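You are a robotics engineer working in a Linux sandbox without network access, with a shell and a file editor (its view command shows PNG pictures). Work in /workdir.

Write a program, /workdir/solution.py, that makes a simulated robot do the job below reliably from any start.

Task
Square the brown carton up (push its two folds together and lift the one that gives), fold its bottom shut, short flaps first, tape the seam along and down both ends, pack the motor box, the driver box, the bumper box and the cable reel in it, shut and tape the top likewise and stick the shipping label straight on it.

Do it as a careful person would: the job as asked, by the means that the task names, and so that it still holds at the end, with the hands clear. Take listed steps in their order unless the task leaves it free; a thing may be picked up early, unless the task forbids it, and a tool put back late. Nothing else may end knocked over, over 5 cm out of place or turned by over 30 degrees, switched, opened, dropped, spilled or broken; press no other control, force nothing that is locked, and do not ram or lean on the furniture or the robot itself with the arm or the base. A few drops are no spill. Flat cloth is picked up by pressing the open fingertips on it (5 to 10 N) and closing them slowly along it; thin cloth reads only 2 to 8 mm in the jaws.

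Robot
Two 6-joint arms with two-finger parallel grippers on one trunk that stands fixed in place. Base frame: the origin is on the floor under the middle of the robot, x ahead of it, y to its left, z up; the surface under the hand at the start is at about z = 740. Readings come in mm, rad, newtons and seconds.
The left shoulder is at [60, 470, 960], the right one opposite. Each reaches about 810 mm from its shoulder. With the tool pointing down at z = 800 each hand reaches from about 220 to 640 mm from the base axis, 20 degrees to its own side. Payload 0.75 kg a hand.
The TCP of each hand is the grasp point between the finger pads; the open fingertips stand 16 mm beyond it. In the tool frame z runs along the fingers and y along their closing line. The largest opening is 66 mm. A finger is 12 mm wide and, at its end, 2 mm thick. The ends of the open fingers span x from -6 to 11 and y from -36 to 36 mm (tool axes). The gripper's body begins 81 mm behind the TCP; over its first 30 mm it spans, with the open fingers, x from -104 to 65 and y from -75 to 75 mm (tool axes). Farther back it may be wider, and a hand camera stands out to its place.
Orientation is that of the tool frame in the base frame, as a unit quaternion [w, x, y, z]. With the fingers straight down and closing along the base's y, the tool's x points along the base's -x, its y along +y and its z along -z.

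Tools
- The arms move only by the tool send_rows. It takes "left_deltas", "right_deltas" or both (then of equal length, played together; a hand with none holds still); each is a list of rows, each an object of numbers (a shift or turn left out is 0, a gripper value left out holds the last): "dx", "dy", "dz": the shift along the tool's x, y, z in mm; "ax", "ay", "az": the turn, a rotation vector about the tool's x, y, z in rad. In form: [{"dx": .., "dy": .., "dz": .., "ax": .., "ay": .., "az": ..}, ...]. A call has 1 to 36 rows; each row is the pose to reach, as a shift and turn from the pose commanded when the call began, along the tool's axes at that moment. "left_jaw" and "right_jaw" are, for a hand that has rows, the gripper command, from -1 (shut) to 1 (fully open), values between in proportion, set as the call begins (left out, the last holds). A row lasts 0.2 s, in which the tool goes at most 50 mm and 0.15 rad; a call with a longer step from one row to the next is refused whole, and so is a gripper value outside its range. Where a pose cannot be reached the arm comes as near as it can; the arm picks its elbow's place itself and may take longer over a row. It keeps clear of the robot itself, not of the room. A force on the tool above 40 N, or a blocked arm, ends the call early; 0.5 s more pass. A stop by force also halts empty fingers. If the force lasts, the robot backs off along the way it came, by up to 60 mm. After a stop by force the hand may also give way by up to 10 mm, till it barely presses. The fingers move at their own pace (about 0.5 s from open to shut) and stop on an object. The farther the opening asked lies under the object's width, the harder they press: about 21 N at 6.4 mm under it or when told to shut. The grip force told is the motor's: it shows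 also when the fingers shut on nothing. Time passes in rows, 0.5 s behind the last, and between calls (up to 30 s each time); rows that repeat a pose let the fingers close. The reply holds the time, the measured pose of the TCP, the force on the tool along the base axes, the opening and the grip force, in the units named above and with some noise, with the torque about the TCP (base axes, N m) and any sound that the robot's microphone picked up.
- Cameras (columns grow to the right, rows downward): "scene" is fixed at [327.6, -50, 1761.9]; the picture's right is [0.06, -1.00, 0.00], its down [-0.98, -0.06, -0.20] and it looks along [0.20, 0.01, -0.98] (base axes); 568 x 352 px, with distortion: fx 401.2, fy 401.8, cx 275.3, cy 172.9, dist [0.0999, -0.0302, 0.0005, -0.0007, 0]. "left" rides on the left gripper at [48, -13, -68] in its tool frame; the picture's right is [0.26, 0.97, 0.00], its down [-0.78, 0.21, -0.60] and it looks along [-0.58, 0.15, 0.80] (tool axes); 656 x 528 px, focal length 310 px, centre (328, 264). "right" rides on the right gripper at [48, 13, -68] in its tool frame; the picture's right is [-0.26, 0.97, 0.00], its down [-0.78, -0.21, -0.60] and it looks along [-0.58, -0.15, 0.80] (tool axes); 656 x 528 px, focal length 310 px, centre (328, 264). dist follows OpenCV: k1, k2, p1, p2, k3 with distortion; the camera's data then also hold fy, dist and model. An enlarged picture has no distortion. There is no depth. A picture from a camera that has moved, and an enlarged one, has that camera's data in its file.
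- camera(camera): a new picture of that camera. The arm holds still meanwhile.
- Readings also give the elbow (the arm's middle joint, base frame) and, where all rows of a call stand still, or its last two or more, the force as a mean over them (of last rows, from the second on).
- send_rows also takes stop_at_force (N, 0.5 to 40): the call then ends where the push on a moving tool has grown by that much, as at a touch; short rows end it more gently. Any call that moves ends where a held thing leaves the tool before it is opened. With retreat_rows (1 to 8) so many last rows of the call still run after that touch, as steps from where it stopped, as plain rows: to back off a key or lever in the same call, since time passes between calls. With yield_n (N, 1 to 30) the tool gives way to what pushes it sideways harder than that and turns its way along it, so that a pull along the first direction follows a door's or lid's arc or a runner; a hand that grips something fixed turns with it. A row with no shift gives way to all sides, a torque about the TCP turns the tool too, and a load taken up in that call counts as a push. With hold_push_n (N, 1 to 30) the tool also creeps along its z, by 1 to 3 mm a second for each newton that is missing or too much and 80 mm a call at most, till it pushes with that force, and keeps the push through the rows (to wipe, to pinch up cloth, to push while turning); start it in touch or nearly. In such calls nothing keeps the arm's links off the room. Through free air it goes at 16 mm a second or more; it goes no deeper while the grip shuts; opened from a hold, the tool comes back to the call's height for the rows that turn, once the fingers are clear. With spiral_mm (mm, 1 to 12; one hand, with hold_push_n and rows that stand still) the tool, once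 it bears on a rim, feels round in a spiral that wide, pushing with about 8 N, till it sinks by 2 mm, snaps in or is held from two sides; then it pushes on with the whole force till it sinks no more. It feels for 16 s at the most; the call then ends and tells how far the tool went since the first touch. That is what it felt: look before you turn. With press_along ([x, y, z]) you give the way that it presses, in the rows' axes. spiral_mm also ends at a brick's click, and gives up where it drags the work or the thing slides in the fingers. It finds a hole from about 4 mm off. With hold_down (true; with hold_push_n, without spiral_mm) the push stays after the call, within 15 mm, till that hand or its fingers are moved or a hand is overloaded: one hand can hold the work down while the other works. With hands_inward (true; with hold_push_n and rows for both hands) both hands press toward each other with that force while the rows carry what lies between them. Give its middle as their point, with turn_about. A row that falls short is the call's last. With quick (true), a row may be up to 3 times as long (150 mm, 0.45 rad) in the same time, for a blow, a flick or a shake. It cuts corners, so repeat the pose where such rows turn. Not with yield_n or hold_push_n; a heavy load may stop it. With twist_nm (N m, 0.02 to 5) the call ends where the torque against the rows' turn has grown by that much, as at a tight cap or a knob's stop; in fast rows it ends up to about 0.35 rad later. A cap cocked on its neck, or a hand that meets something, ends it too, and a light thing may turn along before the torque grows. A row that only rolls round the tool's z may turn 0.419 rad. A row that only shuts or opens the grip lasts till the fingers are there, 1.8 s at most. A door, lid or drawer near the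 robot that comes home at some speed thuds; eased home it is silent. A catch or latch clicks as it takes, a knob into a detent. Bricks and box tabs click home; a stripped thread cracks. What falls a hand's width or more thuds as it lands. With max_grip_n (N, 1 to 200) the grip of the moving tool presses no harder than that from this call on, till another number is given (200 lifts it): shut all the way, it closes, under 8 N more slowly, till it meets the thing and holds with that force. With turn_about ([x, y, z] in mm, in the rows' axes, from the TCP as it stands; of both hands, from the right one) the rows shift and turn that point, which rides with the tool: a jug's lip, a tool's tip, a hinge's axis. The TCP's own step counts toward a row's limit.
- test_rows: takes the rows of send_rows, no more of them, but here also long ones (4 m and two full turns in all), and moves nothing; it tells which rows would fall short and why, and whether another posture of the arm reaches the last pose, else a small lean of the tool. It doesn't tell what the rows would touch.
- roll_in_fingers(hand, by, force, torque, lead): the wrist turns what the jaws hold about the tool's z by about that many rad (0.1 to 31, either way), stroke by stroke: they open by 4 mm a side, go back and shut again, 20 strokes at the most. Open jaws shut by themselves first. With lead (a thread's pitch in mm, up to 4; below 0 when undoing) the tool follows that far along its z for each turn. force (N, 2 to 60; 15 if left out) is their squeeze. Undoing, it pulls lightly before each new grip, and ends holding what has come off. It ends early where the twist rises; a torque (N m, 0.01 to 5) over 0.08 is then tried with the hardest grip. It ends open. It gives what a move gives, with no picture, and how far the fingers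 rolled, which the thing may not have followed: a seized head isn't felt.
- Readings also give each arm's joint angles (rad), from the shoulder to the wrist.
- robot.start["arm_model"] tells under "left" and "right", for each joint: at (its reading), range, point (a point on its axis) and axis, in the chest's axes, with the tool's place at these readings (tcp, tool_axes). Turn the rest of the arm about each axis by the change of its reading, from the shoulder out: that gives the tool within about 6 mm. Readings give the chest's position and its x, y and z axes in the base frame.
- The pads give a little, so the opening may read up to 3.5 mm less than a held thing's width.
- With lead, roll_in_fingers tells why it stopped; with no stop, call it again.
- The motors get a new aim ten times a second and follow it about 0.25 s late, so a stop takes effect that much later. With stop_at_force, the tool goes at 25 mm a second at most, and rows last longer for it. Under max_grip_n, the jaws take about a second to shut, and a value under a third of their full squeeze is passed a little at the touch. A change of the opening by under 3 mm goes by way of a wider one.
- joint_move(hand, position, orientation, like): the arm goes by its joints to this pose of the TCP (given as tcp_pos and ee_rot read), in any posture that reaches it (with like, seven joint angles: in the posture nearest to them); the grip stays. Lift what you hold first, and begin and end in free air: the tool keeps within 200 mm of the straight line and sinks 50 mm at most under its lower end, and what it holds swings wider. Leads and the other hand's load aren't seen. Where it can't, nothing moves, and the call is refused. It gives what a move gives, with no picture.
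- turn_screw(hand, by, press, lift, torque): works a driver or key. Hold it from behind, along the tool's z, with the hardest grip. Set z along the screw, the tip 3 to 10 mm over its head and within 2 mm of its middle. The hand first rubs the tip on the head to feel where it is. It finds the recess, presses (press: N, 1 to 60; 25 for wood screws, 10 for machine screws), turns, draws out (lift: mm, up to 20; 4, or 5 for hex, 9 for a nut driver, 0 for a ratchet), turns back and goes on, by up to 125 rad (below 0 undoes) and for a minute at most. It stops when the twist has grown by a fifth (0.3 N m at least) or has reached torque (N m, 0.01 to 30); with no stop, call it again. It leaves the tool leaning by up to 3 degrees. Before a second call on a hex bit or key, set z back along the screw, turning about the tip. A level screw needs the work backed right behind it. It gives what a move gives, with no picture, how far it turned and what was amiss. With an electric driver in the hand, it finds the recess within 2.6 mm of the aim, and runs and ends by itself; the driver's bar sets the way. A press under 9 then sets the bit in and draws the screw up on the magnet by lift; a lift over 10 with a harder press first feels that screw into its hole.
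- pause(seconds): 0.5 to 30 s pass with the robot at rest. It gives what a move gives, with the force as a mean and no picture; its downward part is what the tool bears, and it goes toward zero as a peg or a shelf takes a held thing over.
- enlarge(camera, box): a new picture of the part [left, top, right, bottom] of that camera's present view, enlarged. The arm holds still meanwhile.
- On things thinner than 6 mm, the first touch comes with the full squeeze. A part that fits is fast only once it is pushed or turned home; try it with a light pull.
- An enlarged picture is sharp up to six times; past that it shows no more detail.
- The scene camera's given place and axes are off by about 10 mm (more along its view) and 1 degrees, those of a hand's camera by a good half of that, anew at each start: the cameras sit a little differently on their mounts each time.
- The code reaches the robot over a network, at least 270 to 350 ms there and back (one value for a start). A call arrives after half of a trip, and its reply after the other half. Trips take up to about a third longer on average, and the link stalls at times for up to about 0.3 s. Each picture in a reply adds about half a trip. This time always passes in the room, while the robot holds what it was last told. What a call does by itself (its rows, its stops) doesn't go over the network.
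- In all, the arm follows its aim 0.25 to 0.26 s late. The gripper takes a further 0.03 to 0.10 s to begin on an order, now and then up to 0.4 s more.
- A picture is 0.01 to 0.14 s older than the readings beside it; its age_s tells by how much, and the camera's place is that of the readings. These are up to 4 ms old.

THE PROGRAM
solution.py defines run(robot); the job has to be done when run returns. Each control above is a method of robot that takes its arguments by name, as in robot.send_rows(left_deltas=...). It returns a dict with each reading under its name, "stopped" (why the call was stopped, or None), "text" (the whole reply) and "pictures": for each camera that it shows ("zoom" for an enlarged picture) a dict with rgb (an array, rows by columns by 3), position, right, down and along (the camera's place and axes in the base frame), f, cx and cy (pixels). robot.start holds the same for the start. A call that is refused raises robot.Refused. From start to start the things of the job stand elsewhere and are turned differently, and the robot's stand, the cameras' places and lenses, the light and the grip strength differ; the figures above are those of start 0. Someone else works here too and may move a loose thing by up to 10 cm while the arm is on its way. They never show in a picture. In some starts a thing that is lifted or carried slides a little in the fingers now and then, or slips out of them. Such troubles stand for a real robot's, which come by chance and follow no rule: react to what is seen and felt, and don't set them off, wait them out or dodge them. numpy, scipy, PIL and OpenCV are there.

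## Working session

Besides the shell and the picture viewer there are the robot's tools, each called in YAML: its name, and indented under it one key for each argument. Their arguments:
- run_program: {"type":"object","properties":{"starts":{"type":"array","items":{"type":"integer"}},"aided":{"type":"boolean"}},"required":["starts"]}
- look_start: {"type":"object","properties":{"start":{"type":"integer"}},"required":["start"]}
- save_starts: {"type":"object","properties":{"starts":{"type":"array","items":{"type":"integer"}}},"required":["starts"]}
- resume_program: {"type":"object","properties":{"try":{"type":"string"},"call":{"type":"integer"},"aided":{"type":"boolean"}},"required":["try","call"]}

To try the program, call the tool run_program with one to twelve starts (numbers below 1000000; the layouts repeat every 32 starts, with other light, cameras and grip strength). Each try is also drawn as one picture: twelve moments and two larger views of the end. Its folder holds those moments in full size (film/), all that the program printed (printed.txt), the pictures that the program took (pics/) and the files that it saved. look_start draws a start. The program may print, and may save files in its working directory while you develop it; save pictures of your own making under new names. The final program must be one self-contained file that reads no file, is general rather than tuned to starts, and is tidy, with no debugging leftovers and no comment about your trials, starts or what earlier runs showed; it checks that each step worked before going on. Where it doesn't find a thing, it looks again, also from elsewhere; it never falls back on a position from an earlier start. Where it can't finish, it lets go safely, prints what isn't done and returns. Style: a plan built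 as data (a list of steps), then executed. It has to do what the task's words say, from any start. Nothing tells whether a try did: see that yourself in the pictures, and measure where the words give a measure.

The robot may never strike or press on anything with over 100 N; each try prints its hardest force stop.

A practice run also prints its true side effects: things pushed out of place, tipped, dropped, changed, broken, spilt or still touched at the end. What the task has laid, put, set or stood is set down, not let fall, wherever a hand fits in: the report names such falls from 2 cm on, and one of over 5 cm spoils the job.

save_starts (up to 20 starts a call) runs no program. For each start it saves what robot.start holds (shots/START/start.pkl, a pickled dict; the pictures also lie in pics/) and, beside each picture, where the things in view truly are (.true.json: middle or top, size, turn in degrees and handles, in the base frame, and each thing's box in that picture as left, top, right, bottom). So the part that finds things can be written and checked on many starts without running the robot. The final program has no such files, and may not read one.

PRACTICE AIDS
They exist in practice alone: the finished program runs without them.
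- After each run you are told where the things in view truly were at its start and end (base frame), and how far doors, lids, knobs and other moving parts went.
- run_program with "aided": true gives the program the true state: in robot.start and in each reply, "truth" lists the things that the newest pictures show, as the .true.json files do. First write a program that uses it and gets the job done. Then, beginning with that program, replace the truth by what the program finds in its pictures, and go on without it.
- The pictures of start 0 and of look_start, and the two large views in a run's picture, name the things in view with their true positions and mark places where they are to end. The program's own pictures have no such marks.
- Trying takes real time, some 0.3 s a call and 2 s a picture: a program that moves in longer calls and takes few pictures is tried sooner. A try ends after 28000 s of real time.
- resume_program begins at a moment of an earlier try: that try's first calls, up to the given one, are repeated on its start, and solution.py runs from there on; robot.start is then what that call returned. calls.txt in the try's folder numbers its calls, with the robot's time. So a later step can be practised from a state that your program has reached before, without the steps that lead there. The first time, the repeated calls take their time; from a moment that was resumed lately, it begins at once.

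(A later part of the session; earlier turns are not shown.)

```bash
cd /workdir && cat dev/dbg.py dev/coll.py tools/mk.sh tools/dry.py tools/last.sh
```

```text
# ================= development helpers
import os, pickle, time, re
np.set_printoptions(precision=1, suppress=True, linewidth=200)
START = int(re.search(r'start(\d+)', os.getcwd()).group(1)) if 'start' in os.getcwd() else 0
VAR = START // 32
KNOWN = {0: ([-21.5,-4.5,4.5,70,-12,0],[-.5,3.6,1],[2,.5,2,-6.3,-41,0],[-7.6,.3,1]),
         9: ([-2,-2.3,3,9.4,39.7,0],[8.7,.5,0],[-3,-.6,.9,11.4,18.5,0],[4.2,-.5,.3]),
         10: ([-19,1,2,44,7,0],[2,1.7,2],[7,10,0,-29,10,0],[0,1.4,6])}
class Dev(Rig):
    def __init__(s, robot, prev=None, known=True):
        s.n = 0; s.log = {}; s.truth = {}; s.fresh = {}; s.mem = {}; s.t0 = time.time(); s.quiet = False
        Rig.__init__(s, robot)
        if prev:
            d = pickle.load(open(f'/workdir/runs/{prev[0]}/state.pkl', 'rb'))
            s.n = prev[1]; s.log = {k: v for k, v in d.items() if k <= prev[1]}
            arms, s.mem, s.reading, s.truth, s.scene_error, s.first = pickle.loads(d[prev[1]])
            for h in HANDS: s.arms[h].__dict__.update(arms[h])
            robot.start.setdefault('pictures', {}); robot.start['pictures']['scene'] = dict(s.first, rgb=np.zeros((352, 568, 3), np.uint8))
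        else:
            s.first = {k: v for k, v in robot.start['pictures']['scene'].items() if k != 'rgb'}
            f = f'/workdir/dev/cal/{START % 32}.pkl'
            k = pickle.load(open(f, 'rb')) if os.path.exists(f) else KNOWN.get(START % 32)
            if known and k:
                for h, a, b in (('left', k[0], k[1]), ('right', k[2], k[3])):
                    s.arms[h].q_error = vec(*a) / 1000; s.arms[h].base_error = vec(*b); s.adopt(h)
        s.see(robot.start)
        if not prev:
            for h in HANDS: s.jump(h, raised(s.where(h), 15))
    def see(s, r):
        if r.get('truth'): s.fresh = {t['name']: t for t in r['truth']}; s.truth.update(s.fresh)
    def call(s, tool, **k):
        r = Rig.call(s, tool, **k); s.n += 1; s.see(r)
        if getattr(s.robot, 'dry', False) is True:
            for h in HANDS: s.reading[h + '_joint angles'] = np.insert(s.arms[h].q_goal, 2, 0)
        elif re.search('short|reach|clear', r.get('text', '')): print('   TEXT', s.n, ' '.join(l for l in r['text'].splitlines() if re.search('short|reach|clear', l))[:300])
        if r.get('heard'): print('   HEARD', s.n, r['heard'], ' '.join(l for l in r['text'].splitlines() if 'heard' in l.lower())[:160])
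        s.save(); return r
    def save(s):
        s.log[s.n] = pickle.dumps(({h: s.arms[h].__dict__ for h in HANDS}, s.mem, {k: v for k, v in s.reading.items() if k not in ('pictures', 'truth', 'text', 'arm_model')}, s.truth, s.scene_error, s.first))
        global LAST; LAST = s
    def show(s, tag='', hands=HANDS):
        o = f"[{s.n} t={s.reading['time']:.0f}] {tag}"
        for h in hands:
            m = s.where(h); g = s.arms[h].goal
            o += f" |{h[0]} p{np.round(m[:3,3]).astype(int)} e{m[:3,3]-g[:3,3]} F{np.round(s.reading[h+'_ft_force']).astype(int)} w{s.width(h)}"
        print(re.sub(r'\[ +', '[', re.sub(' +', ' ', o)))
    def move(s, tag=None, **k):
        hands = [h for h in HANDS if h in k]
        try: Rig.move(s, **k)
        except Trouble as e:
            s.save(); s.show('STOP ' + str(tag), hands); raise
        if tag is not None: s.show(tag, hands)
    def hlook(s, h, p, size=200):
        v = View(dict(rgb=None, f=310, cx=328, cy=264), s.where(h) @ s.arms[h].mount)
        u = v.pixels(p); hh = size / 2 * 310 / apply(inv(v.place), p)[2]; ww = hh * 656 / 528
        return s.view(h, [max(0, u[0] - ww), max(0, u[1] - hh), min(656, u[0] + ww), min(528, u[1] + hh)])
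    def carton(s, pos=False):
        o = '   '
        for n, t in sorted(s.fresh.items()):
            if not n.startswith('brown'): continue
            k = ''.join(w[0] for w in n[13:].replace(' flap', '').replace('bottom', 'B').replace('top', 'T').split())
            o += f" {k}:" + (f"{t['now']:.0f}" if 'now' in t else f"y{t.get('yaw')}t{t.get('tilt')}")
            if pos or 'now' not in t: o += str([int(x) for x in t.get('centre', t.get('top'))]).replace(' ', '')
        print(o)
    def peek(s, p=(430, -150, 800), size=450, pos=False):
        s.close_up(vec(*p), size); s.carton(pos)
_solve = Arm.solve
def solve(self, target, near, wrist_up=None):
    q = _solve(self, target, near, wrist_up)
    if wrist_up is not None: return q
    if (q < Q_MIN + .02).any() or (q > Q_MAX - .02).any() or np.abs(q - near).max() > .6: print('LIMIT/JUMP', self.name, target[:3, 3], np.round(q, 2).tolist(), np.round(near, 2).tolist())
    return q
Arm.solve = solve
def tip(p, R, off=(0, 0, TIP)): return pose(p, R) @ pose(-vec(*off))
def lean(az, tilt): return vec(cos(az) * sin(tilt), sin(az) * sin(tilt), -cos(tilt))
DOWN = frame(-Z, y=Y)
def run(robot):
    try: main(robot)
    except Exception:
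        import traceback; print('\n'.join(l[:170] for l in traceback.format_exc().splitlines() if l.strip()[:1] not in '^~')[-600:])
    try: pickle.dump(LAST.log, open('state.pkl', 'wb'))
    except Exception as e: print(e)
    print(' ' * 3000)
def guninfo(b, tag=''):
    g = b.fresh.get('red tape gun')
    if not g: return print('   no gun')
    I = inv(b.where('right') @ inv(b.mem['grip']))
    print('   gun', tag, 'centre', apply(I, g['centre']) + (36.5, 9.5, 0), 'handle', apply(I, g['handles'][0]) + (130, 26.4, 0), 'yaw', g['yaw'], 'tilt', g['tilt'], [n for n in b.fresh if 'tape' in n and 'gun' not in n])
def regrip(b):
    g = b.fresh['red tape gun']; I = inv(b.where('right')); c, h = apply(I, g['centre']), apply(I, g['handles'][0])
    x = unit((c - h) * (1, 0, 1)); y = Y * np.sign(b.mem['grip'][1, 1]); R = np.column_stack([x, y, np.cross(x, y)])
    b.mem['grip'] = inv(pose((c + h) / 2, R) @ pose((83.2, 18, 0))); print('   grip', b.mem['grip'][:3, 3], b.mem['grip'][:3, 2] * 100)
    return b.mem['grip']
def aim(b, h, eye, target, x=-Z):
    m = b.arms[h].mount; v = unit(m[:3, 2] - 0.3 * m[:3, 1]); R = frame(vec(*target) - eye, x=x) @ frame(v, x=X).T
    return pose(eye - R @ m[:3, 3], R)
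SIDES = ('left', 'back', 'right', 'front')
def true_carton(b):
    """K pose (x to left wall, y to back wall, z to top), wall angle, flap angles"""
    T = b.fresh; n = 'brown carton '
    th = [T[n + k + ' wall']['now'] if k != 'back' else 180 - T[n + k + ' wall']['now'] for k in SIDES[:3] if n + k + ' wall' in T]
    if not th: return b.mem.get('K', pose((450, -150, 864))), 90, {}
    th = th[0]; u = vec(-cos(th), sin(th), 0); m = vec(sin(th), cos(th), 0)
    mid = dict(left=110 * X + 2 * m, right=-110 * X - 2 * m, back=75 * u + 2 * Y, front=-75 * u - 2 * Y)
    A, B, fl = [], [], {}
    for k in SIDES:
        for e, s in (('bottom', -1), ('top', 1)):
            t = T.get(f'{n}{k} {e} flap')
            if t: A.append(mid[k] + s * Z * (44 if k in ('left', 'right') else 48)); B.append(t['pivot']); fl[k[0] + e[0].upper()] = t['now']
        t = T.get(f'{n}{k} wall' if k != 'front' else n[:-1])
        if t: A.append(mid[k]); B.append(t['centre'])
    A, B = np.array(A), np.array(B); R = Rotation.align_vectors(B - B.mean(0), A - A.mean(0))[0].as_matrix()
    return pose(B.mean(0) - R @ A.mean(0), R), th, fl
def dry(b): return getattr(b.robot, 'dry', False) is True
def look(b, p=(450, -150, 850), size=480):
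    b.close_up(vec(*p), size); K, th, fl = true_carton(b)
    if getattr(b.robot, 'dry', False) is True: return b.mem.get('K', K)
    print('   K', np.round(K[:3, 3], 1).tolist(), 'x', np.round(K[:3, 0], 2).tolist(), 'z', np.round(K[:3, 2], 2).tolist(), 'th', th, ' '.join(f'{k}{v:.0f}' for k, v in fl.items() if abs(v) > 1.5), [n for n in b.fresh if 'tape' in n and 'gun' not in n] or '')
    b.mem['K'] = K; b.save()
    return K
def hand(az, tilt, spin): return rot(vec(sin(az), -cos(az), 0), tilt) @ rot(Z, spin) @ DOWN
def face(K, z=None):
    x = K[:3, 0] * np.sign(K[0, 0]); return flat_pose(*K[:2, 3], K[2, 3] + 48 if z is None else z, heading(x))
ROLLER = vec(105, -61, 0)
def gunpose(F, grip, x, z, a=0, y=0): return F @ pose((x, y, z), rot(Y, a) @ np.column_stack([-Z, X, -Y])) @ pose(-ROLLER) @ grip
def roller(b, F): 
    M = inv(F) @ b.where('right') @ inv(b.mem['grip']); print('   roller', apply(M, ROLLER), 'axis', M[:3, 2] * 57.3)
# offline clearance tools; exec after src
import itertools
exec(open('/workdir/src/a_core.py').read())
np.set_printoptions(precision=1, suppress=True, linewidth=200)
def tip(p, R, off=(0, 0, TIP)): return pose(p, R) @ pose(-vec(*off))
def lean(az, tilt): return vec(cos(az) * sin(tilt), sin(az) * sin(tilt), -cos(tilt))
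DOWN = frame(-Z, y=Y)
def hand(az, tilt, spin): return rot(vec(sin(az), -cos(az), 0), tilt) @ rot(Z, spin) @ DOWN
def block(x, y, z, M=np.eye(4)):
    lo, hi = np.array([x, y, z], float).T
    return M @ pose((lo + hi) / 2), np.abs(hi - lo) / 2
def hand_blocks(h, w):
    s = 1 if h == 'left' else -1
    B = [block((-20, 20), (-76, 76), (-96, -70)), block((40, 65), (-13 * s - 14, -13 * s + 14), (-92, -68)), block((20, 50), (-13 * s - 6, -13 * s + 6), (-105, -80)),
         block((-115, -45), (-26, 26), (-135, -90)), block((-60, -20), (-15, 15), (-150, -110)), block((-24, 24), (-32, 32), (-220, -96))]
    for k in (1, -1):
        for d in (25, 40, 55, 70, 86): B.append(block((-min(30, 5 + .4 * d), min(30, 7 + .38 * d)), (k * w / 2, k * (w / 2 + min(32, 2 + .445 * d))), (16 - d - 2, 16 - d + 2)))
    return B
def surface(B, step=12):
    P = []
    for M, h in B:
        g = np.array(list(itertools.product(*[np.linspace(-1, 1, max(2, int(2 * v / step) + 2)) for v in h])))
        P.append(apply(M, g[(np.abs(g) == 1).sum(1) >= 2] * h))
    return np.vstack(P)
def sdf(P, B):
    o = 1e9
    for M, h in B:
        d = np.abs((P - M[:3, 3]) @ M[:3, :3]) - h
        o = min(o, (norm(np.maximum(d, 0), axis=1) + np.minimum(d.max(1), 0)).min())
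    return o
def carton_blocks(F, short=0, long=(0, 0), depth=172):
    """F: frame on the middle of the closed top face (z=0 at long flap hinge)"""
    B = [block((-114, 114), (s * 75, s * 79), (-depth, 0), F) for s in (1, -1)] + [block((s * 110, s * 114), (-79, 79), (-depth, -4), F) for s in (1, -1)]
    for s, a in zip((1, -1), long): B.append(block((-107, 107), (-2, 2), (0, 76), F @ pose((0, s * 77, 0), rot(X, s * a))))
    if short is not None:
        for s in (1, -1): B.append(block((-2, 2), (-72, 72), (0, 76), F @ pose((s * 112, 0, -4), rot(Y, -s * short))))
    return B
ROOM = [block((-200, 205), (-800, 800), (0, 863)), block((0, 1000), (-800, 800), (700, 740))]
ARMS = {h: Arm(h) for h in HANDS}
def margin(h, M, up=0):
    """reach margin in mm-like units, and joints"""
    a = ARMS[h]; q = a.postures(M)
    r = 604 - norm(M[:3, 3] - M[:3, 2] * HAND_LENGTH - a.shoulder)
    if not q: return r - 12, None
    q = q[up]
    return min(r - 12, 150 * (np.minimum(q - Q_MIN, Q_MAX - q) - vec(.05, .03, .03, .15, .15, .15)).min(), 100 * (abs(q[4]) - .25)), q
def score(h, items, w, P=None, up=0):
    P = surface(hand_blocks(h, w)) if P is None else P
    m = min(margin(h, M, up)[0] for M, B in items)
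    if m < -15: return m, m, 0
    c = min(sdf(apply(M, P), B + ROOM) for M, B in items)
    return min(m + 8, c), m, c
def search(h, make, w=0, azs=range(-180, 180, 15), tilts=range(0, 66, 5), spins=range(-180, 180, 15), n=6):
    P = surface(hand_blocks(h, w))
    R = sorted(((score(h, make(hand(*k)), w, P), k) for k in itertools.product(azs, tilts, spins)), reverse=True)
    for s, k in R[:n]: print(h, k, np.round(s))
def apart(ML, MR, wl=0, wr=0):
    return min(sdf(apply(inv(B) @ A, surface(hand_blocks(a, wa))), hand_blocks(b, wb)) for a, A, wa, b, B, wb in (('left', ML, wl, 'right', MR, wr), ('right', MR, wr, 'left', ML, wl)))
def trace(h, poses, tag=''):
    for up in (0, 1):
        r = [margin(h, M, up) for M in poses]
        if any(q is None for m, q in r): print(tag, 'unreachable', [int(m) for m, q in r if q is None][:9]); return
        Q = np.array([q for m, q in r]); jump = np.abs(np.diff(Q, axis=0)).max()
        if jump < 3: print(tag, 'up', up, 'margin', int(min(m for m, q in r)), 'step %.2f' % jump, 'q3', Q[[0, -1], 3], 'q4', Q[[0, -1], 4], 'min|q4| %.2f' % np.abs(Q[:, 4]).min(), 'q5', Q[[0, -1], 5])
def climb(f, x0, step, n=400, seed=0):
    g = np.random.default_rng(seed); x = vec(*x0); best = f(x)
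    for i in range(n):
        y = x + g.normal(size=len(x)) * step * (g.random(len(x)) < .4) * (1 - .85 * i / n); v = f(y)
        if v[0] > best[0]: x, best = y, v
    print(np.round(x).astype(int).tolist(), np.round(best[0], 1), np.round(best[1]).astype(int).tolist()); return x
def soft(v, k=4): return -k * np.log(np.exp(-np.clip(v, -200, 200) / k).sum()), v
#!/bin/bash
# mk.sh START : solution.py = src + dev helpers + stdin, then dry run
cd /workdir; cat src/[a-y]_*.py dev/dbg.py > solution.py; tee dev/exp.py >> solution.py; for s in "$@"; do python3 tools/dry.py $s; done
import sys,os,pickle,json,io,contextlib,importlib.util,numpy as np
st=int(sys.argv[1])%32
os.makedirs(f'/tmp/dry_start{sys.argv[1]}',exist_ok=True); os.chdir(f'/tmp/dry_start{sys.argv[1]}')
spec=importlib.util.spec_from_file_location('sol','/workdir/solution.py'); S=importlib.util.module_from_spec(spec); sys.modules['sol']=S; spec.loader.exec_module(S)
class Mock:
    dry=True
    class Refused(Exception): pass
    def __init__(s):
        s.start=pickle.load(open(f'/workdir/shots/{st}/start.pkl','rb'))
        s.start['truth']=[t for c in('scene','left','right') for t in json.load(open(f'/workdir/shots/{st}/pics/000_{c}.true.json'))['things']]
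        s.s=dict(s.start); s.s['pictures']=dict(s.s['pictures'],zoom=s.s['pictures']['scene']); s.s['stopped']=None; s.s.pop('truth')
        if 'prev=' in open('/workdir/dev/exp.py').read(): s.start.pop('truth')
    def __getattr__(s,n): return lambda **k: dict(s.s)
o=io.StringIO()
with contextlib.redirect_stdout(o): S.run(Mock())
L=o.getvalue().splitlines()
bad=[l[:200] for l in L if any(k in l for k in('Trouble','LIMIT','Error','File "','COLL','DRY'))]
print('\n'.join(bad[:14]) if bad else 'dry ok')
#!/bin/bash
# last.sh cols width [sed range] : logs of the newest run (all its starts, or S=start) and a montage of its pictures
cd /workdir; N=$(ls runs | tail -1 | cut -c1-3); date +%T; F=""; rm -f v/a.png
for R in runs/${N}_start${S:-*}; do echo $R; grep -v '^ *$' $R/printed.txt | cut -c1-${W:-260}; F="$F $(ls $R/pics/*.png | grep -v '/000_' | sed -n "${3:-1,99p}")"; done
[ -n "${F// /}" ] && tools/mont.py v/a.png ${1:-4} ${2:-400} $F
```

```bash
cd /workdir && ls runs | tr '\n' ' '; for r in 030 033 034 038; do echo "=== $r"; f=$(ls -d runs/${r}_* | head -1); sed -n '/^def main/,$p' $f/solution.py; done
```

```text
003_start0 004_start0 005_start0 006_start0 006_start13 006_start4 007_start0 008_start26 009_start0 009_start32 009_start64 010_start0 010_start32 010_start64 011_start0 011_start32 011_start64 012_start10 012_start9 013_start10 014_start10 015_start10 015_start42 016_start10 017_start10 018_start10 019_start10 020_start10 021_start10 022_start10 023_start10 024_start10 025_start10 026_start10 027_start10 028_start10 029_start10 030_start10 031_start10 032_start10 033_start10 034_start10 035_start10 036_start10 037_start10 038_start10 039_start10 040_start10 041_start10 042_start10 043_start10 044_start10 045_start10 046_start10 047_start10 048_start10 049_start10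 050_start10 === 030
def main(robot):
    b=Dev(robot)
    C0=flat_pose(470,-125,TABLE,0); C=flat_pose(470,-145,TABLE,-20)
    A=lambda C,z: C@tip((0,80,z),frame(lean(-54,35),y=rot(Z,-54)@Y)); B=lambda C,z: C@tip((0,-180,z),DOWN)
    b.travel(left=A(C0,60),right=B(C0,60),left_jaw=-1,right_jaw=-1)
    P=dict(left=-1*Z,right=-1*Z)
    b.move(left=A(C0,12),right=B(C0,16),speed=60); b.move(left=A(C0,8),right=B(C0,11),speed=10,push=P,tag='press')
    b.move(left=A(C,8),right=B(C,11),speed=40,push=P,tag='drag'); b.move(left=A(C,70),right=B(C,70),speed=60)
    K=look(b); t=b.truth['brown carton']; print(t['centre'],t['yaw'])
    if not dry(b): C=flat_pose(*t['centre'][:2],TABLE,t['yaw']+90)
    RL=frame(lean(0,45),x=Y); RR=frame(lean(90,25),x=-X)
    off=vec(4,-1*np.sign(RL[2,1]),16); offR=vec(0,-33,16)
    L=lambda x,z: C@tip((x,55,z),RL,off); R=lambda y,z: C@tip((-25,y,z),RR,offR)
    tl=lambda: apply(inv(C)@b.where('left'),off); tr=lambda: apply(inv(C)@b.where('right'),offR)
    b.travel(left=L(-140,70),right=R(-278,70),left_jaw=-1,right_jaw=1)
    b.move(left=L(-135,15),right=R(-272,15))
    b.move(left=L(-135,0),right=R(-272,0),speed=25,push=dict(left=-4*Z,right=-2*Z),tag='table'); z0=tl()[2]; zr=tr()[2]; print(tl(),tr())
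    b.move(left=L(-135,z0+6),right=R(-272,zr+1),speed=25); print(tl(),tr())
    b.move(left=L(-117,z0+6),speed=20); print(tl())
    b.move(left=L(-117,z0+4),speed=4,push=dict(left=-6*Z),tag='pin'); print(tl())
    b.move(left=L(-117,z0+4),right=R(-256,zr),speed=20,push=dict(left=-14*Z,right=3*Y),tag='touch'); print(tl(),tr())
    def arc(a):
        if a<65: return R(-107-150*cos(a),max(zr,150*sin(a)-6+zr))
        d=np.interp(a,(85,115),(14,29)); r=150-(d-4-4*cos(a))/sin(a)
        return R(-110-r*cos(a)-4*sin(a),zr+8+150*sin(a)-d)
    a0=2
    for a1,f in((25,3*Y),(90,3*Y),(116,2*Y-3*Z)):
        b.move(right=[arc(a) for a in np.linspace(a0,a1,8)[1:]],speed=50,push=dict(right=f),tag=f'arc{a1}'); a0=a1
        look(b)
    b.move(left=[L(-122,z0+9),L(-160,40)],speed=40); look(b)
    b.move(right=[arc(a) for a in np.linspace(116,137,6)[1:]],speed=50,push=dict(right=-4*Z),tag='over'); look(b); b.call('pause',seconds=10)
    b.move(right=[arc(a) for a in np.linspace(137,95,8)[1:]]+[raised(arc(80),30)],speed=60,tag='back'); look(b)
=== 033
def main(robot):
    b=Dev(robot,prev=('030_start10',28)); K=b.mem['K']
    grip=tip((0,77,-94),frame(vec(sin(22),0,cos(22)),y=-Y))
    b.move(left=backed(b.arms['left'].goal,60),right=raised(b.arms['right'].goal,30))
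    yaw0=heading(K[:3,2]); end=vec(420,-145)
    def path(t):
        a=90*min(1,t/0.6); yaw=yaw0+(-130-yaw0)*np.interp(t,(0.3,0.92),(0,1))
        R=rot(Z,yaw)@rot(Y,a)@np.column_stack([Y,Z,X]); up=np.interp(t,(0.25,0.4,0.92,1),(0,1,1,0))
        return pose((*(K[:2,3]+(end-K[:2,3])*min(1,t/0.55)),TABLE+79*cos(a)+124*sin(a)+20*up),R)
    def H(t): return path(t)@pose((0,77,-102),rot(X,max(0,10-150*t)))@pose((0,-77,102))@grip
    b.travel(left=pose((330,150,1000),frame(lean(-60,30),y=rot(Z,-60)@Y)),right=raised(backed(H(0),55),70),right_jaw=0.0)
    b.move(right=[backed(H(0),50),H(0)],speed=70,tag='at'); b.jaws(right=0,rest=3,tag='pinch'); print(H(0)[:3,2]*100)
    for t0,t1 in((0,.6),(.6,1)):
        b.move(right=[H(t) for t in np.linspace(t0,t1,16)[1:]],speed=100,tag=f't{t1}'); look(b); print(path(t1)[:3,3])
    b.jaws(right=30); b.move(right=backed(H(1),70)); F=face(look(b) if not dry(b) else path(1))
    RL,RR=hand(-35,21,-90),hand(100,16,90)
    def S(s,a,out=0): return F@tip((s*(112+out-35*sin(a)+3*cos(a)),20*s,-4+35*cos(a)+3*sin(a)),RL if s<0 else RR)
    b.travel(left=raised(S(-1,0,25),60),right=raised(S(1,0,25),60),left_jaw=-1,right_jaw=-1)
    b.move(left=S(-1,0,20),right=S(1,0,20),tag='out')
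    a0=0
    for a1,t in((90,5),(20,0),(115,8),(40,0),(136,8),(60,0)):
        A=np.linspace(a0,a1,8); a0=a1
        b.move(left=[S(-1,a) for a in A],right=[S(1,a) for a in A],speed=40,tag=f'a{a1}')
        if t: b.call('pause',seconds=t)
        look(b)
=== 034
def main(robot):
    b=Dev(robot,prev=('033_start10',39)); F=face(b.mem['K'])
    def S(s,a,up=0):
        ln=np.interp(a,(45,110),(30,0)); R=rot(X,16)@rot(Y,-s*ln)@hand(0,0,90); be=max(a,24+ln)
        i=76*sin(a)-22*sin(be)-3*cos(be); z=76*cos(a)-22*cos(be)+3*sin(be)
        return F@tip((s*(112-i),18,z-4+up),R)
    for s,seq in((1,((45,0),(90,6),(25,0),(138,8),(70,0))),(-1,((138,12),(70,0)))):
        b.travel(right=S(s,0,45),right_jaw=-1); b.move(right=S(s,0,6),speed=60); b.move(right=S(s,3),speed=10,push=dict(right=-7*Z),tag='on')
        a0=3
        for a1,t in seq:
            A=np.linspace(a0,a1,10); f=-6*Z*(a1>a0); a0=a1
            b.move(right=[S(s,a) for a in A],speed=50,push=dict(right=f),tag=f'a{a1}')
            if t: b.call('pause',seconds=t)
            look(b)
        b.move(right=S(s,70,90)); F=face(look(b))
=== 038
def main(robot):
    b=Dev(robot,prev=('034_start10',66)); F=face(b.mem['K'])
    def S(s,w,z): return F@tip((s*(114-w/2),18,z-4),rot(X,16)@hand(0,0,90))
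    for s,w in ((-1,25),(1,20)):
        b.travel(right=S(s,60,50),right_jaw=1); b.move(right=S(s,60,-33),speed=40,push=dict(right=-4*Z))
        b.move(right=S(s,w,-33),right_jaw=w/33-1,speed=40,rest=6,push=dict(right=-3*Z),tag=f'w{w}')
        look(b); b.call('pause',seconds=6)
        b.move(right=S(s,45,-25),right_jaw=.5,speed=40); b.move(right=S(s,50,60),speed=60); F=face(look(b))
    b.move(right=S(1,50,110))
    def S(s,a,out=0): return F@tip((-40,s*(77+out-60*sin(a)+7*cos(a)),60*cos(a)+4*sin(a)),hand(-10,38,0) if s>0 else hand(125,50,125))
    b.travel(left=raised(S(1,0,20),40),right=raised(S(-1,0,20),40),left_jaw=-1,right_jaw=-1); b.move(left=S(1,0,12),right=S(-1,0,12),tag='out')
    a0=0
    for a1,t in ((25,0),(55,0),(90,4),(50,0)):
        A=np.linspace(a0,a1,6); f=7*min(1,a1/40)*(a1>a0); a0=a1
        b.move(left=[S(1,a) for a in A],right=[S(-1,a) for a in A],speed=40,push={h:F[:3,:3]@vec(0,-s*cos(a1),-sin(a1))*f for h,s in(('left',1),('right',-1))},tag=f'a{a1}')
        if t: b.call('pause',seconds=t)
        K=look(b)
    b.move(left=raised(S(1,50),50),right=raised(S(-1,50,20),50)); F=face(K)
    L=lambda z: F@tip((-75,0,z),hand(0,38,0))
    G=flat_pose(504,-513,769,5)@pose((36.5,9.5,0))
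    grip=pose((-78,-26,-2),frame(lean(0,25),y=Y)); b.mem['grip']=grip; b.mem['G']=G
    b.travel(right=raised(backed(G@grip,90),150)); b.travel(right=backed(G@grip,90),left=L(70),left_jaw=.35,right_jaw=1); b.view('left')
    b.move(left=L(30),speed=40); b.move(left=L(4),speed=20,push=dict(left=-15*Z),tag='hold'); look(b); b.view('left')
    b.move(right=G@grip,speed=60,tag='at'); b.jaws(right=0,rest=4,tag='shut')
    b.arms['right'].load=(3.0,apply(inv(grip),(0,-5,0)))
    b.move(right=raised(G@grip,60),speed=40,rest=5,tag='lift'); b.move(right=raised(G@grip,200)); b.view('right')
    if not dry(b): regrip(b)
    b.save()
```

```bash
cd /workdir && for r in 044 046 049 050; do echo "=== $r"; f=$(ls -d runs/${r}_* | head -1); sed -n '/^def main/,$p' $f/solution.py; done
```

```text
=== 044
def main(robot):
    b=Dev(robot,prev=('038_start10',103)); F=face(b.mem['K']); G=b.mem['G']
    V=lambda x,z: F[:3,:3]@vec(x,0,z); L=b.arms['left'].goal
    grip=pose((-76,-26,-2),frame(lean(0,25),y=-Y)); b.mem['grip']=grip
    b.move(right=raised(b.arms['right'].goal,120)); b.arms['right'].adrift=True
    b.travel(right=raised(backed(G@grip,90),120)); print(b.arms['right'].q_goal)
    b.move(right=backed(G@grip,90)); b.view('right')
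    b.move(right=G@grip,speed=60,tag='at'); b.jaws(right=0,rest=4,tag='shut')
    b.arms['right'].load=(3.0,apply(inv(grip),(0,-5,0)))
    b.move(right=raised(G@grip,70),speed=40,rest=3,tag='lift'); b.move(right=raised(G@grip,260)); b.view('right')
    if not dry(b): grip=regrip(b)
    else: grip=pose((-72,-26,-2),frame(lean(0,42),y=-Y))
    gun=lambda *a: gunpose(F,grip,*a)
    b.travel(right=gun(150,60,20,-100),tag='turned'); b.view('right')
    if not dry(b): grip=regrip(b)
    b.arms['right'].contact=apply(inv(grip),ROLLER); b.arms['right'].load=(3.0,apply(inv(grip),(0,-5,0)))
    b.move(right=[gun(150,0,30),gun(136,-42,32)],speed=60); roller(b,F)
    P=dict(right=V(-6,0),left=V(4,-15))
    b.move(right=gun(126,-42,35),left=L,speed=15,push=P,rest=3,tag='wall'); roller(b,F); b.view('right'); guninfo(b)
    b.move(right=gun(126,-6,33),left=L,speed=20,push=P); roller(b,F)
    b.move(right=[gun(124,24,28),gun(108,22,22)],left=L,speed=30,push=dict(left=V(0,-15))); roller(b,F)
    b.move(right=gun(105,14,20),speed=20,push=dict(right=V(-1,-8)),tag='land'); roller(b,F)
    b.move(right=gun(20,14,0),speed=40,push=dict(right=V(-1,-8)),tag='roll'); roller(b,F); b.view('right'); guninfo(b)
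    H=F@tip((-30,56,2),hand(-60,47,-60))
    b.move(left=[raised(L,25),raised(H,25)],left_jaw=-.4,speed=80)
    b.move(left=H,speed=30,push=dict(left=V(0,-12)),tag='hop')
    b.move(right=[gun(-50,14,-15),gun(-100,14,-25)],speed=40,push=dict(right=V(1,-7)),tag='roll'); roller(b,F)
    b.move(right=[gun(-108,22,-35),gun(-134,16,-48),gun(-134,-10,-55)],speed=30); roller(b,F)
    P=dict(right=V(6,0),left=V(-3,-12))
    b.move(right=gun(-126,-10,-58),left=H,speed=15,push=P,rest=3,tag='near'); roller(b,F)
    b.move(right=gun(-126,-45,-58),left=H,speed=20,push=P,tag='down'); roller(b,F); b.view('right'); guninfo(b); look(b,size=400)
    b.move(right=gun(-134,-48,-55),left=H,speed=20,push=dict(left=V(0,-12))); roller(b,F)
    for k in ((-136,-52,-40),(-140,-56,-30),(-150,-56,-22),(-165,-56,-15),(-180,-50,-15),(-195,-45,-15),(-205,-20,-15),(-205,40,-15)):
        b.move(right=gun(*k),speed=30); roller(b,F)
        if 'snap' in (b.reading.get('heard') or ''): break
    b.move(right=[gun(-185,0,-20),gun(-185,50,-15),gun(-100,70,0,-150)],speed=80)
    b.move(left=raised(H,60),speed=60)
    b.travel(left=aim(b,'left',apply(F,(-260,70,90)),apply(F,(-114,0,10)))); b.hlook('left',apply(F,(-114,0,-20)),160); look(b,size=300)
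=== 046
def main(robot):
    b=Dev(robot,prev=('044_start10',116)); F=face(b.mem['K']); G=b.mem['G']; grip=b.mem['grip']
    V=lambda x,z: F[:3,:3]@vec(x,0,z); L=b.arms['left'].goal
    gun=lambda *a: gunpose(F,grip,*a)
    b.adopt('right'); b.jump('right',gun(150,50,15,-90))
    b.arms['right'].contact=apply(inv(grip),ROLLER); b.arms['right'].load=(3.0,apply(inv(grip),(0,-5,0)))
    b.move(right=[gun(142,0,16),gun(136,-42,20)],speed=60); roller(b,F)
    P=dict(right=V(-6,0),left=V(4,-15))
    b.move(right=gun(126,-42,24),left=L,speed=15,push=P,rest=3,tag='wall'); roller(b,F); b.view('right'); guninfo(b)
    b.move(right=gun(126,-6,20),left=L,speed=20,push=P); roller(b,F)
    b.move(right=[gun(124,24,15),gun(90,22,12)],left=L,speed=30,push=dict(left=V(0,-15))); roller(b,F)
    b.move(right=gun(90,14,12),speed=20,push=dict(right=V(-1,-8)),tag='land'); roller(b,F)
    b.move(right=gun(20,14,-5),speed=40,push=dict(right=V(-1,-8)),tag='roll'); roller(b,F); b.view('right'); guninfo(b)
    H=F@tip((-30,56,2),hand(-60,47,-60))
    b.move(left=[raised(L,25),raised(H,25)],left_jaw=-.4,speed=80)
    b.move(left=H,speed=30,push=dict(left=V(0,-12)),tag='hop')
    b.move(right=[gun(-50,14,-15),gun(-100,14,-25)],speed=40,push=dict(right=V(1,-7)),tag='roll'); roller(b,F)
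    b.move(right=[gun(-108,22,-35),gun(-134,16,-48),gun(-134,-10,-55)],speed=30); roller(b,F)
    P=dict(right=V(6,0),left=V(-3,-12))
    b.move(right=gun(-126,-10,-58),left=H,speed=15,push=P,rest=3,tag='near'); roller(b,F)
    b.move(right=gun(-126,-45,-58),left=H,speed=20,push=P,tag='down'); roller(b,F); b.view('right'); guninfo(b); look(b,size=400)
    b.move(right=gun(-134,-48,-55),left=H,speed=20,push=dict(left=V(0,-12))); roller(b,F)
    for k in ((-136,-52,-40),(-140,-56,-30),(-150,-56,-22),(-165,-56,-15),(-180,-50,-15),(-195,-45,-15),(-205,-20,-15),(-205,40,-15)):
        b.move(right=gun(*k),speed=30); roller(b,F)
        if 'snap' in (b.reading.get('heard') or ''): break
    b.move(right=[gun(-185,0,-20),gun(-185,50,-15),gun(-100,70,0,-150)],speed=80)
    b.move(left=raised(H,60),speed=60)
    b.travel(left=aim(b,'left',apply(F,(-260,70,90)),apply(F,(-114,0,10)))); b.hlook('left',apply(F,(-114,0,-20)),160); look(b,size=300)

=== 049
def main(robot):
    if robot.start['time']>100 or os.environ.get('FLIP'): return flip(robot)
    b=Dev(robot); G=flat_pose(504,-513,769,5)@pose((36.5,9.5,0)); N=apply(G,(100,-50,0))
    b.travel(right=pose((628,-560,860),DOWN)); b.hlook('right',N,110); b.close_up(N,130)
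    def L(x,z,p=28): return tip((x,100,815+z),frame(lean(0,90-p),y=Z))
    def see(): b.close_up(vec(570,100,830),220); b.view('left'); print([(n,t.get('centre'),t.get('size'),t.get('yaw'),t.get('tilt')) for n,t in b.fresh.items() if 'label' in n])
    b.travel(left=L(500,60),left_jaw=-.3); b.move(left=L(530,0),speed=60,tag='pre'); see()
    b.move(left=L(560,0),speed=30,tag='in'); b.jaws(left=0,rest=3,tag='shut'); see()
    b.move(left=L(560,15),speed=20,tag='lift'); see()
    b.move(left=L(560,40),speed=20,tag='lift'); see()
    b.move(left=L(500,70),speed=30,tag='back'); see()
    b.travel(right=aim(b,'right',vec(520,-120,900),vec(540,100,900))); b.hlook('right',vec(540,100,860),220)
    b.move(left=L(570,15),speed=30,tag='over'); b.hlook('right',vec(600,100,830),220); b.jaws(left=16,rest=3); b.hlook('right',vec(600,100,830),220)
    b.move(left=L(520,15),speed=30,tag='out'); b.hlook('right',vec(600,100,830),220); see()

=== 050
def main(robot):
    b=Dev(robot,prev=('047_start10',127)); F=face(b.mem['K']); G=b.mem['G']; grip=b.mem['grip']; H=b.arms['left'].goal
    V=lambda x,z: F[:3,:3]@vec(x,0,z); gun=lambda *a: gunpose(F,grip,*a)
    for f,z,a,y in ((4,-3,-62,8),(7,0,-62,11),(7,-32,-62,11),(7,-20,-82,11),(9,-5,-82,13),(9,-32,-82,13)):
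        b.move(right=gun(-126,z,a,y),left=H,speed=15,push=dict(right=V(f,0),left=V(-f/2,-12)),rest=3); roller(b,F); h=b.reading.get('heard')
        if z==-32:
            b.view('right'); guninfo(b)
            if h: break
    b.view('left')
    b.move(right=gun(-134,-48,-62),left=H,speed=30,push=dict(left=V(0,-12)))
    b.move(right=[gun(-160,-50,-30),gun(-175,0,-20),gun(-175,50,-15),gun(-100,70,0,-150)],speed=80)
    b.move(left=raised(H,60),speed=60)
    b.travel(left=aim(b,'left',apply(F,(-260,70,90)),apply(F,(-114,0,10)))); b.hlook('left',apply(F,(-114,0,-20)),160)
    R=b.arms['right']; R.contact=np.zeros(3)
    nose=vec(117,0,-29); down=G@pose(grip[:3,3],frame(lean(0,25),y=-Y))
    def lay(t): return pose(apply(G,nose+rot(Y,t)@(grip[:3,3]-nose)),down[:3,:3])
    b.travel(right=raised(lay(27),150)); b.move(right=raised(lay(27),10)); R.load=(1.5,R.load[1])
    b.move(right=[lay(t) for t in (27,18,9,0)],speed=40,push=dict(right=-3*Z),tag='laid'); R.load=(0,R.load[1])
    b.move(right=down,right_jaw=1,rest=3); b.move(right=raised(backed(down,90),60)); b.view('right'); print(b.fresh.get('red tape gun'))
    c=F[:2,3]; h0=heading(F[:,0])
    def P(hd,lift,phi,out=0):
        psi=58*(1-phi/90); C=flat_pose(*c,847+lift,hd)@pose(rotation=rot(X,phi))
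        return dict(left=tip(apply(C,(-114-out,0,0)),hand(-35,48,-35)),right=C@tip((118+out,0,0),frame(vec(-cos(psi),0,-sin(psi)),y=Y)))
    def go(L,f,**k):
        ps=[P(*l) for l in L]; d=vec(cos(L[-1][0]),sin(L[-1][0]),0)*f
        b.move(**{h:[p[h] for p in ps] for h in HANDS},push=dict(left=d,right=-d),**k)
    b.travel(left=raised(P(h0,0,0,25)["left"],80),right=F@tip((126,-60,50),hand(180,0,180) if 0 else frame(vec(-.1,.3,-1),y=Y)),left_jaw=-1); b.move(right=F@tip((128,0,10),frame(vec(-.15,0,-1),y=Y))); go([(h0,0,0,8)],0,speed=60,tag='out'); go([(h0,0,0)],9,speed=20,rest=6,tag='squeeze'); look(b)
    for z in (5,12,25): go([(h0,z,0)],9,speed=20,tag='up'); K=look(b,size=330)
    if K[2,3]<875:
        go([(h0,25,0,6)],0); go([(h0,0,0,6)],0); go([(h0,0,0)],16,speed=20,rest=6,tag='squeeze')
        for z in (10,25): go([(h0,z,0)],16,speed=20,tag='up'); K=look(b,size=330)
        b.view('left'); b.view('right')
        if K[2,3]<875 and not dry(b): return
    f=norm(b.arms['left'].push)
    go([(-50,40,0),(-63,55,0)],f,speed=60,tag='up'); look(b)
    for a in (0,60,120): go([(-63,55,a+k) for k in range(5,61,5)],f,tag='roll'); K=look(b)
    if K[2,2]<.5 and not dry(b): return
    go([(-55,0,180),(-48,-25,180),(-48,-42,180)],f,speed=50,tag='down'); look(b)
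    go([(-48,-40,180)],0,rest=4); go([(-48,-40,180,25)],0,speed=40); go([(-48,60,180,40)],0); look(b)
```

View /workdir/start0/pics/000_scene.png

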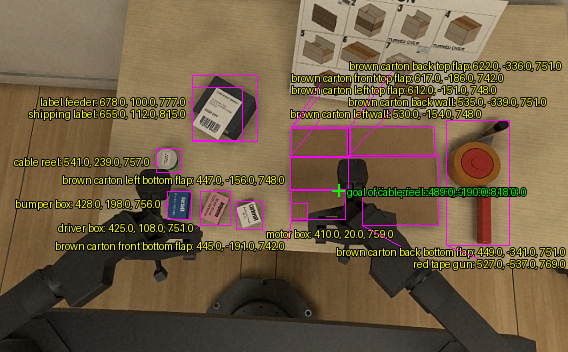

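```bash
cd /workdir && cat tools/layouts.py tools/mont.py && python3 tools/layouts.py; ls v; ls shots/0 shots/0/pics; python3 -c "
import json
for t in json.load(open('shots/0/pics/000_scene.true.json'))['things']: print(t)
d=json.load(open('shots/0/pics/000_scene.true.json')); print({k:v for k,v in d.items() if k!='things'})
"
```

```text
import json,numpy as np,cv2
def things(s):
    T={}
    for c in('scene','left','right'):
        for t in json.load(open(f'/workdir/shots/{s}/pics/000_{c}.true.json'))['things']: T[t['name']]=t
    return T
if __name__=='__main__':
    k=.2; W,H=int(1150*k),int(720*k); out=np.full((H*6,W*6,3),255,np.uint8)
    for s in range(32):
        T=things(s); im=np.full((H,W,3),235,np.uint8)
        def P(p): return np.int32(np.stack([(450-p[...,1])*k,(880-p[...,0])*k],-1))
        def rect(c,sz,yaw,col,off=(0,0)):
            a=np.radians(yaw);R=np.array([[np.cos(a),-np.sin(a)],[np.sin(a),np.cos(a)]])
            p=(np.array([[1,1],[1,-1],[-1,-1],[-1,1]])*np.array(sz[:2])/2+off)@R.T+c[:2]; cv2.fillPoly(im,[P(p)],col)
        for n,t in T.items():
            if n=='brown carton': rect(t['centre'],(370,248),t['yaw'],(60,110,160),(75,0))
            elif n.startswith('brown'): pass
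            elif 'gun' in n: rect(t['centre'],(108,108),t['yaw'],(0,0,220),(36,9)); rect(t['centre'],(300,22),t['yaw'],(0,0,220),(0,-17))
            elif 'size' in t and 'centre' in t: rect(t['centre'],t['size'],t['yaw'],(200,80,0) if max(t['size'])<80 else (90,90,90))
        cv2.line(im,tuple(P(np.array([160,0]))),tuple(P(np.array([880,0]))),(0,160,0)); cv2.line(im,tuple(P(np.array([400,450]))),tuple(P(np.array([400,-700]))),(0,160,0))
        cv2.putText(im,str(s),(2,14),0,.5,(0,0,0)); cv2.rectangle(im,(0,0),(W-1,H-1),(0,0,0))
        out[s//6*H:s//6*H+H,s%6*W:s%6*W+W]=im
    cv2.imwrite('/workdir/v/a.png',out); print(list(T))
#!/usr/bin/env python3
import sys,os
from PIL import Image, ImageDraw
# mont.py out cols width files...
out,cols,w=sys.argv[1],int(sys.argv[2]),int(sys.argv[3]); fs=sys.argv[4:]
ims=[]
for f in fs:
    im=Image.open(f).convert('RGB'); im=im.resize((w,int(im.height*w/im.width)),Image.LANCZOS)
    ImageDraw.Draw(im).text((3,3),f.replace('runs/','').replace('pics/','')[-34:],fill=(255,255,0)); ims.append(im)
rows=[ims[i:i+cols] for i in range(0,len(ims),cols)]
H=sum(max(i.height for i in r) for r in rows)
W=Image.new('RGB',(w*cols,H)); y=0
for r in rows:
    for k,i in enumerate(r): W.paste(i,(k*w,y))
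    y+=max(i.height for i in r)
W.save(out)
['brown carton', 'motor box', 'brown carton inside', 'driver box', 'bumper box', 'cable reel', 'shipping label', 'brown carton front bottom flap', 'brown carton left bottom flap', 'brown carton back bottom flap', 'brown carton left wall', 'brown carton back wall', 'brown carton left top flap', 'brown carton front top flap', 'brown carton back top flap', 'label feeder']
a.png
all0.png
all1.png
b.png
shots/0:
pics
start.pkl

shots/0/pics:
000_left.json
000_left.png
000_left.true.json
000_right.json
000_right.png
000_right.true.json
000_scene.json
000_scene.png
000_scene.true.json
{'name': 'motor box', 'centre': [410.0, 20.0, 759.0], 'size': [52.0, 48.0, 38.0], 'yaw': -157.0, 'tilt': 0, 'foot_top_z': [740.0, 778.0], 'box': [236, 201, 262, 229]}
{'name': 'brown carton inside', 'top': [489.0, -190.0, 818.0], 'size': [208.0, 138.0], 'yaw': -88.0}
{'name': 'driver box', 'centre': [425.0, 108.0, 751.0], 'size': [72.0, 48.0, 22.0], 'yaw': 159.0, 'tilt': 0, 'foot_top_z': [740.0, 762.0], 'box': [200, 191, 230, 225]}
{'name': 'bumper box', 'centre': [428.0, 198.0, 756.0], 'size': [66.0, 46.0, 32.0], 'yaw': 180.0, 'tilt': 0, 'foot_top_z': [740.0, 772.0], 'box': [167, 191, 191, 219]}
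{'name': 'cable reel', 'centre': [541.0, 239.0, 757.0], 'size': [54.0, 54.0, 34.0], 'yaw': 179.0, 'tilt': 0, 'foot_top_z': [740.0, 774.0], 'box': [156, 148, 180, 172]}
{'name': 'shipping label', 'centre': [655.0, 112.0, 815.0], 'size': [76.0, 114.0, 0.0], 'yaw': -118.0, 'tilt': 0, 'foot_top_z': [814.0, 816.0], 'box': [192, 87, 242, 140]}
{'name': 'brown carton left bottom flap', 'centre': [447.0, -156.0, 748.0], 'handles': [[418.0, -181.0, 749.0]], 'moves': 'turns', 'axis': [0.03, -1.0, 0.03], 'pivot': [486.0, -155.0, 748.0], 'now': 0.0, 'shut_open': [90.0, 0.0], 'box': [291, 189, 345, 219]}
{'name': 'brown carton front bottom flap', 'centre': [445.0, -191.0, 742.0], 'handles': [[414.0, -157.0, 742.0]], 'moves': 'turns', 'axis': [-0.03, 1.0, 0.0], 'pivot': [483.0, -190.0, 742.0], 'now': 0.0, 'shut_open': [90.0, 0.0], 'box': [291, 203, 307, 221]}
{'name': 'brown carton left wall', 'centre': [530.0, -154.0, 748.0], 'moves': 'turns', 'axis': [-1.0, -0.03, 0.0], 'pivot': [532.0, -229.0, 749.0], 'now': 2.0, 'shut_open': [90.0, 0.0], 'box': [290, 156, 348, 190]}
{'name': 'brown carton back bottom flap', 'centre': [449.0, -341.0, 751.0], 'handles': [[420.0, -378.0, 751.0]], 'moves': 'turns', 'axis': [0.03, -1.0, 0.0], 'pivot': [487.0, -340.0, 751.0], 'now': 0.0, 'shut_open': [90.0, 0.0], 'box': [362, 192, 438, 225]}
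{'name': 'brown carton back wall', 'centre': [535.0, -339.0, 751.0], 'moves': 'turns', 'axis': [-1.0, -0.03, 0.0], 'pivot': [539.0, -449.0, 749.0], 'now': 178.0, 'shut_open': [90.0, 0.0], 'box': [348, 155, 438, 195]}
{'name': 'brown carton left top flap', 'centre': [612.0, -151.0, 748.0], 'handles': [[642.0, -150.0, 748.0]], 'moves': 'turns', 'axis': [-0.03, 1.0, -0.03], 'pivot': [574.0, -153.0, 748.0], 'now': 0.0, 'shut_open': [90.0, 0.0], 'box': [291, 128, 347, 157]}
{'name': 'brown carton front top flap', 'centre': [617.0, -186.0, 742.0], 'handles': [[647.0, -185.0, 742.0]], 'moves': 'turns', 'axis': [0.03, -1.0, 0.0], 'pivot': [579.0, -187.0, 742.0], 'now': 0.0, 'shut_open': [90.0, 0.0], 'box': [291, 127, 350, 156]}
{'name': 'brown carton back top flap', 'centre': [622.0, -336.0, 751.0], 'handles': [[651.0, -335.0, 751.0]], 'moves': 'turns', 'axis': [-0.03, 1.0, 0.0], 'pivot': [583.0, -337.0, 751.0], 'now': 0.0, 'shut_open': [90.0, 0.0], 'box': [349, 127, 434, 157]}
{'name': 'label feeder', 'centre': [678.0, 100.0, 777.0], 'size': [120.0, 118.0, 75.0], 'yaw': -118.0, 'tilt': 0, 'foot_top_z': [740.0, 815.0], 'box': [192, 75, 257, 141]}
{'name': 'red tape gun', 'centre': [527.0, -537.0, 769.0], 'size': [307.0, 125.0, 58.0], 'yaw': -3.0, 'tilt': 0, 'foot_top_z': [740.0, 798.0], 'handles': [[433.0, -549.0, 769.0]], 'box': [446, 120, 509, 245]}
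{'time_s': 0.0}
```

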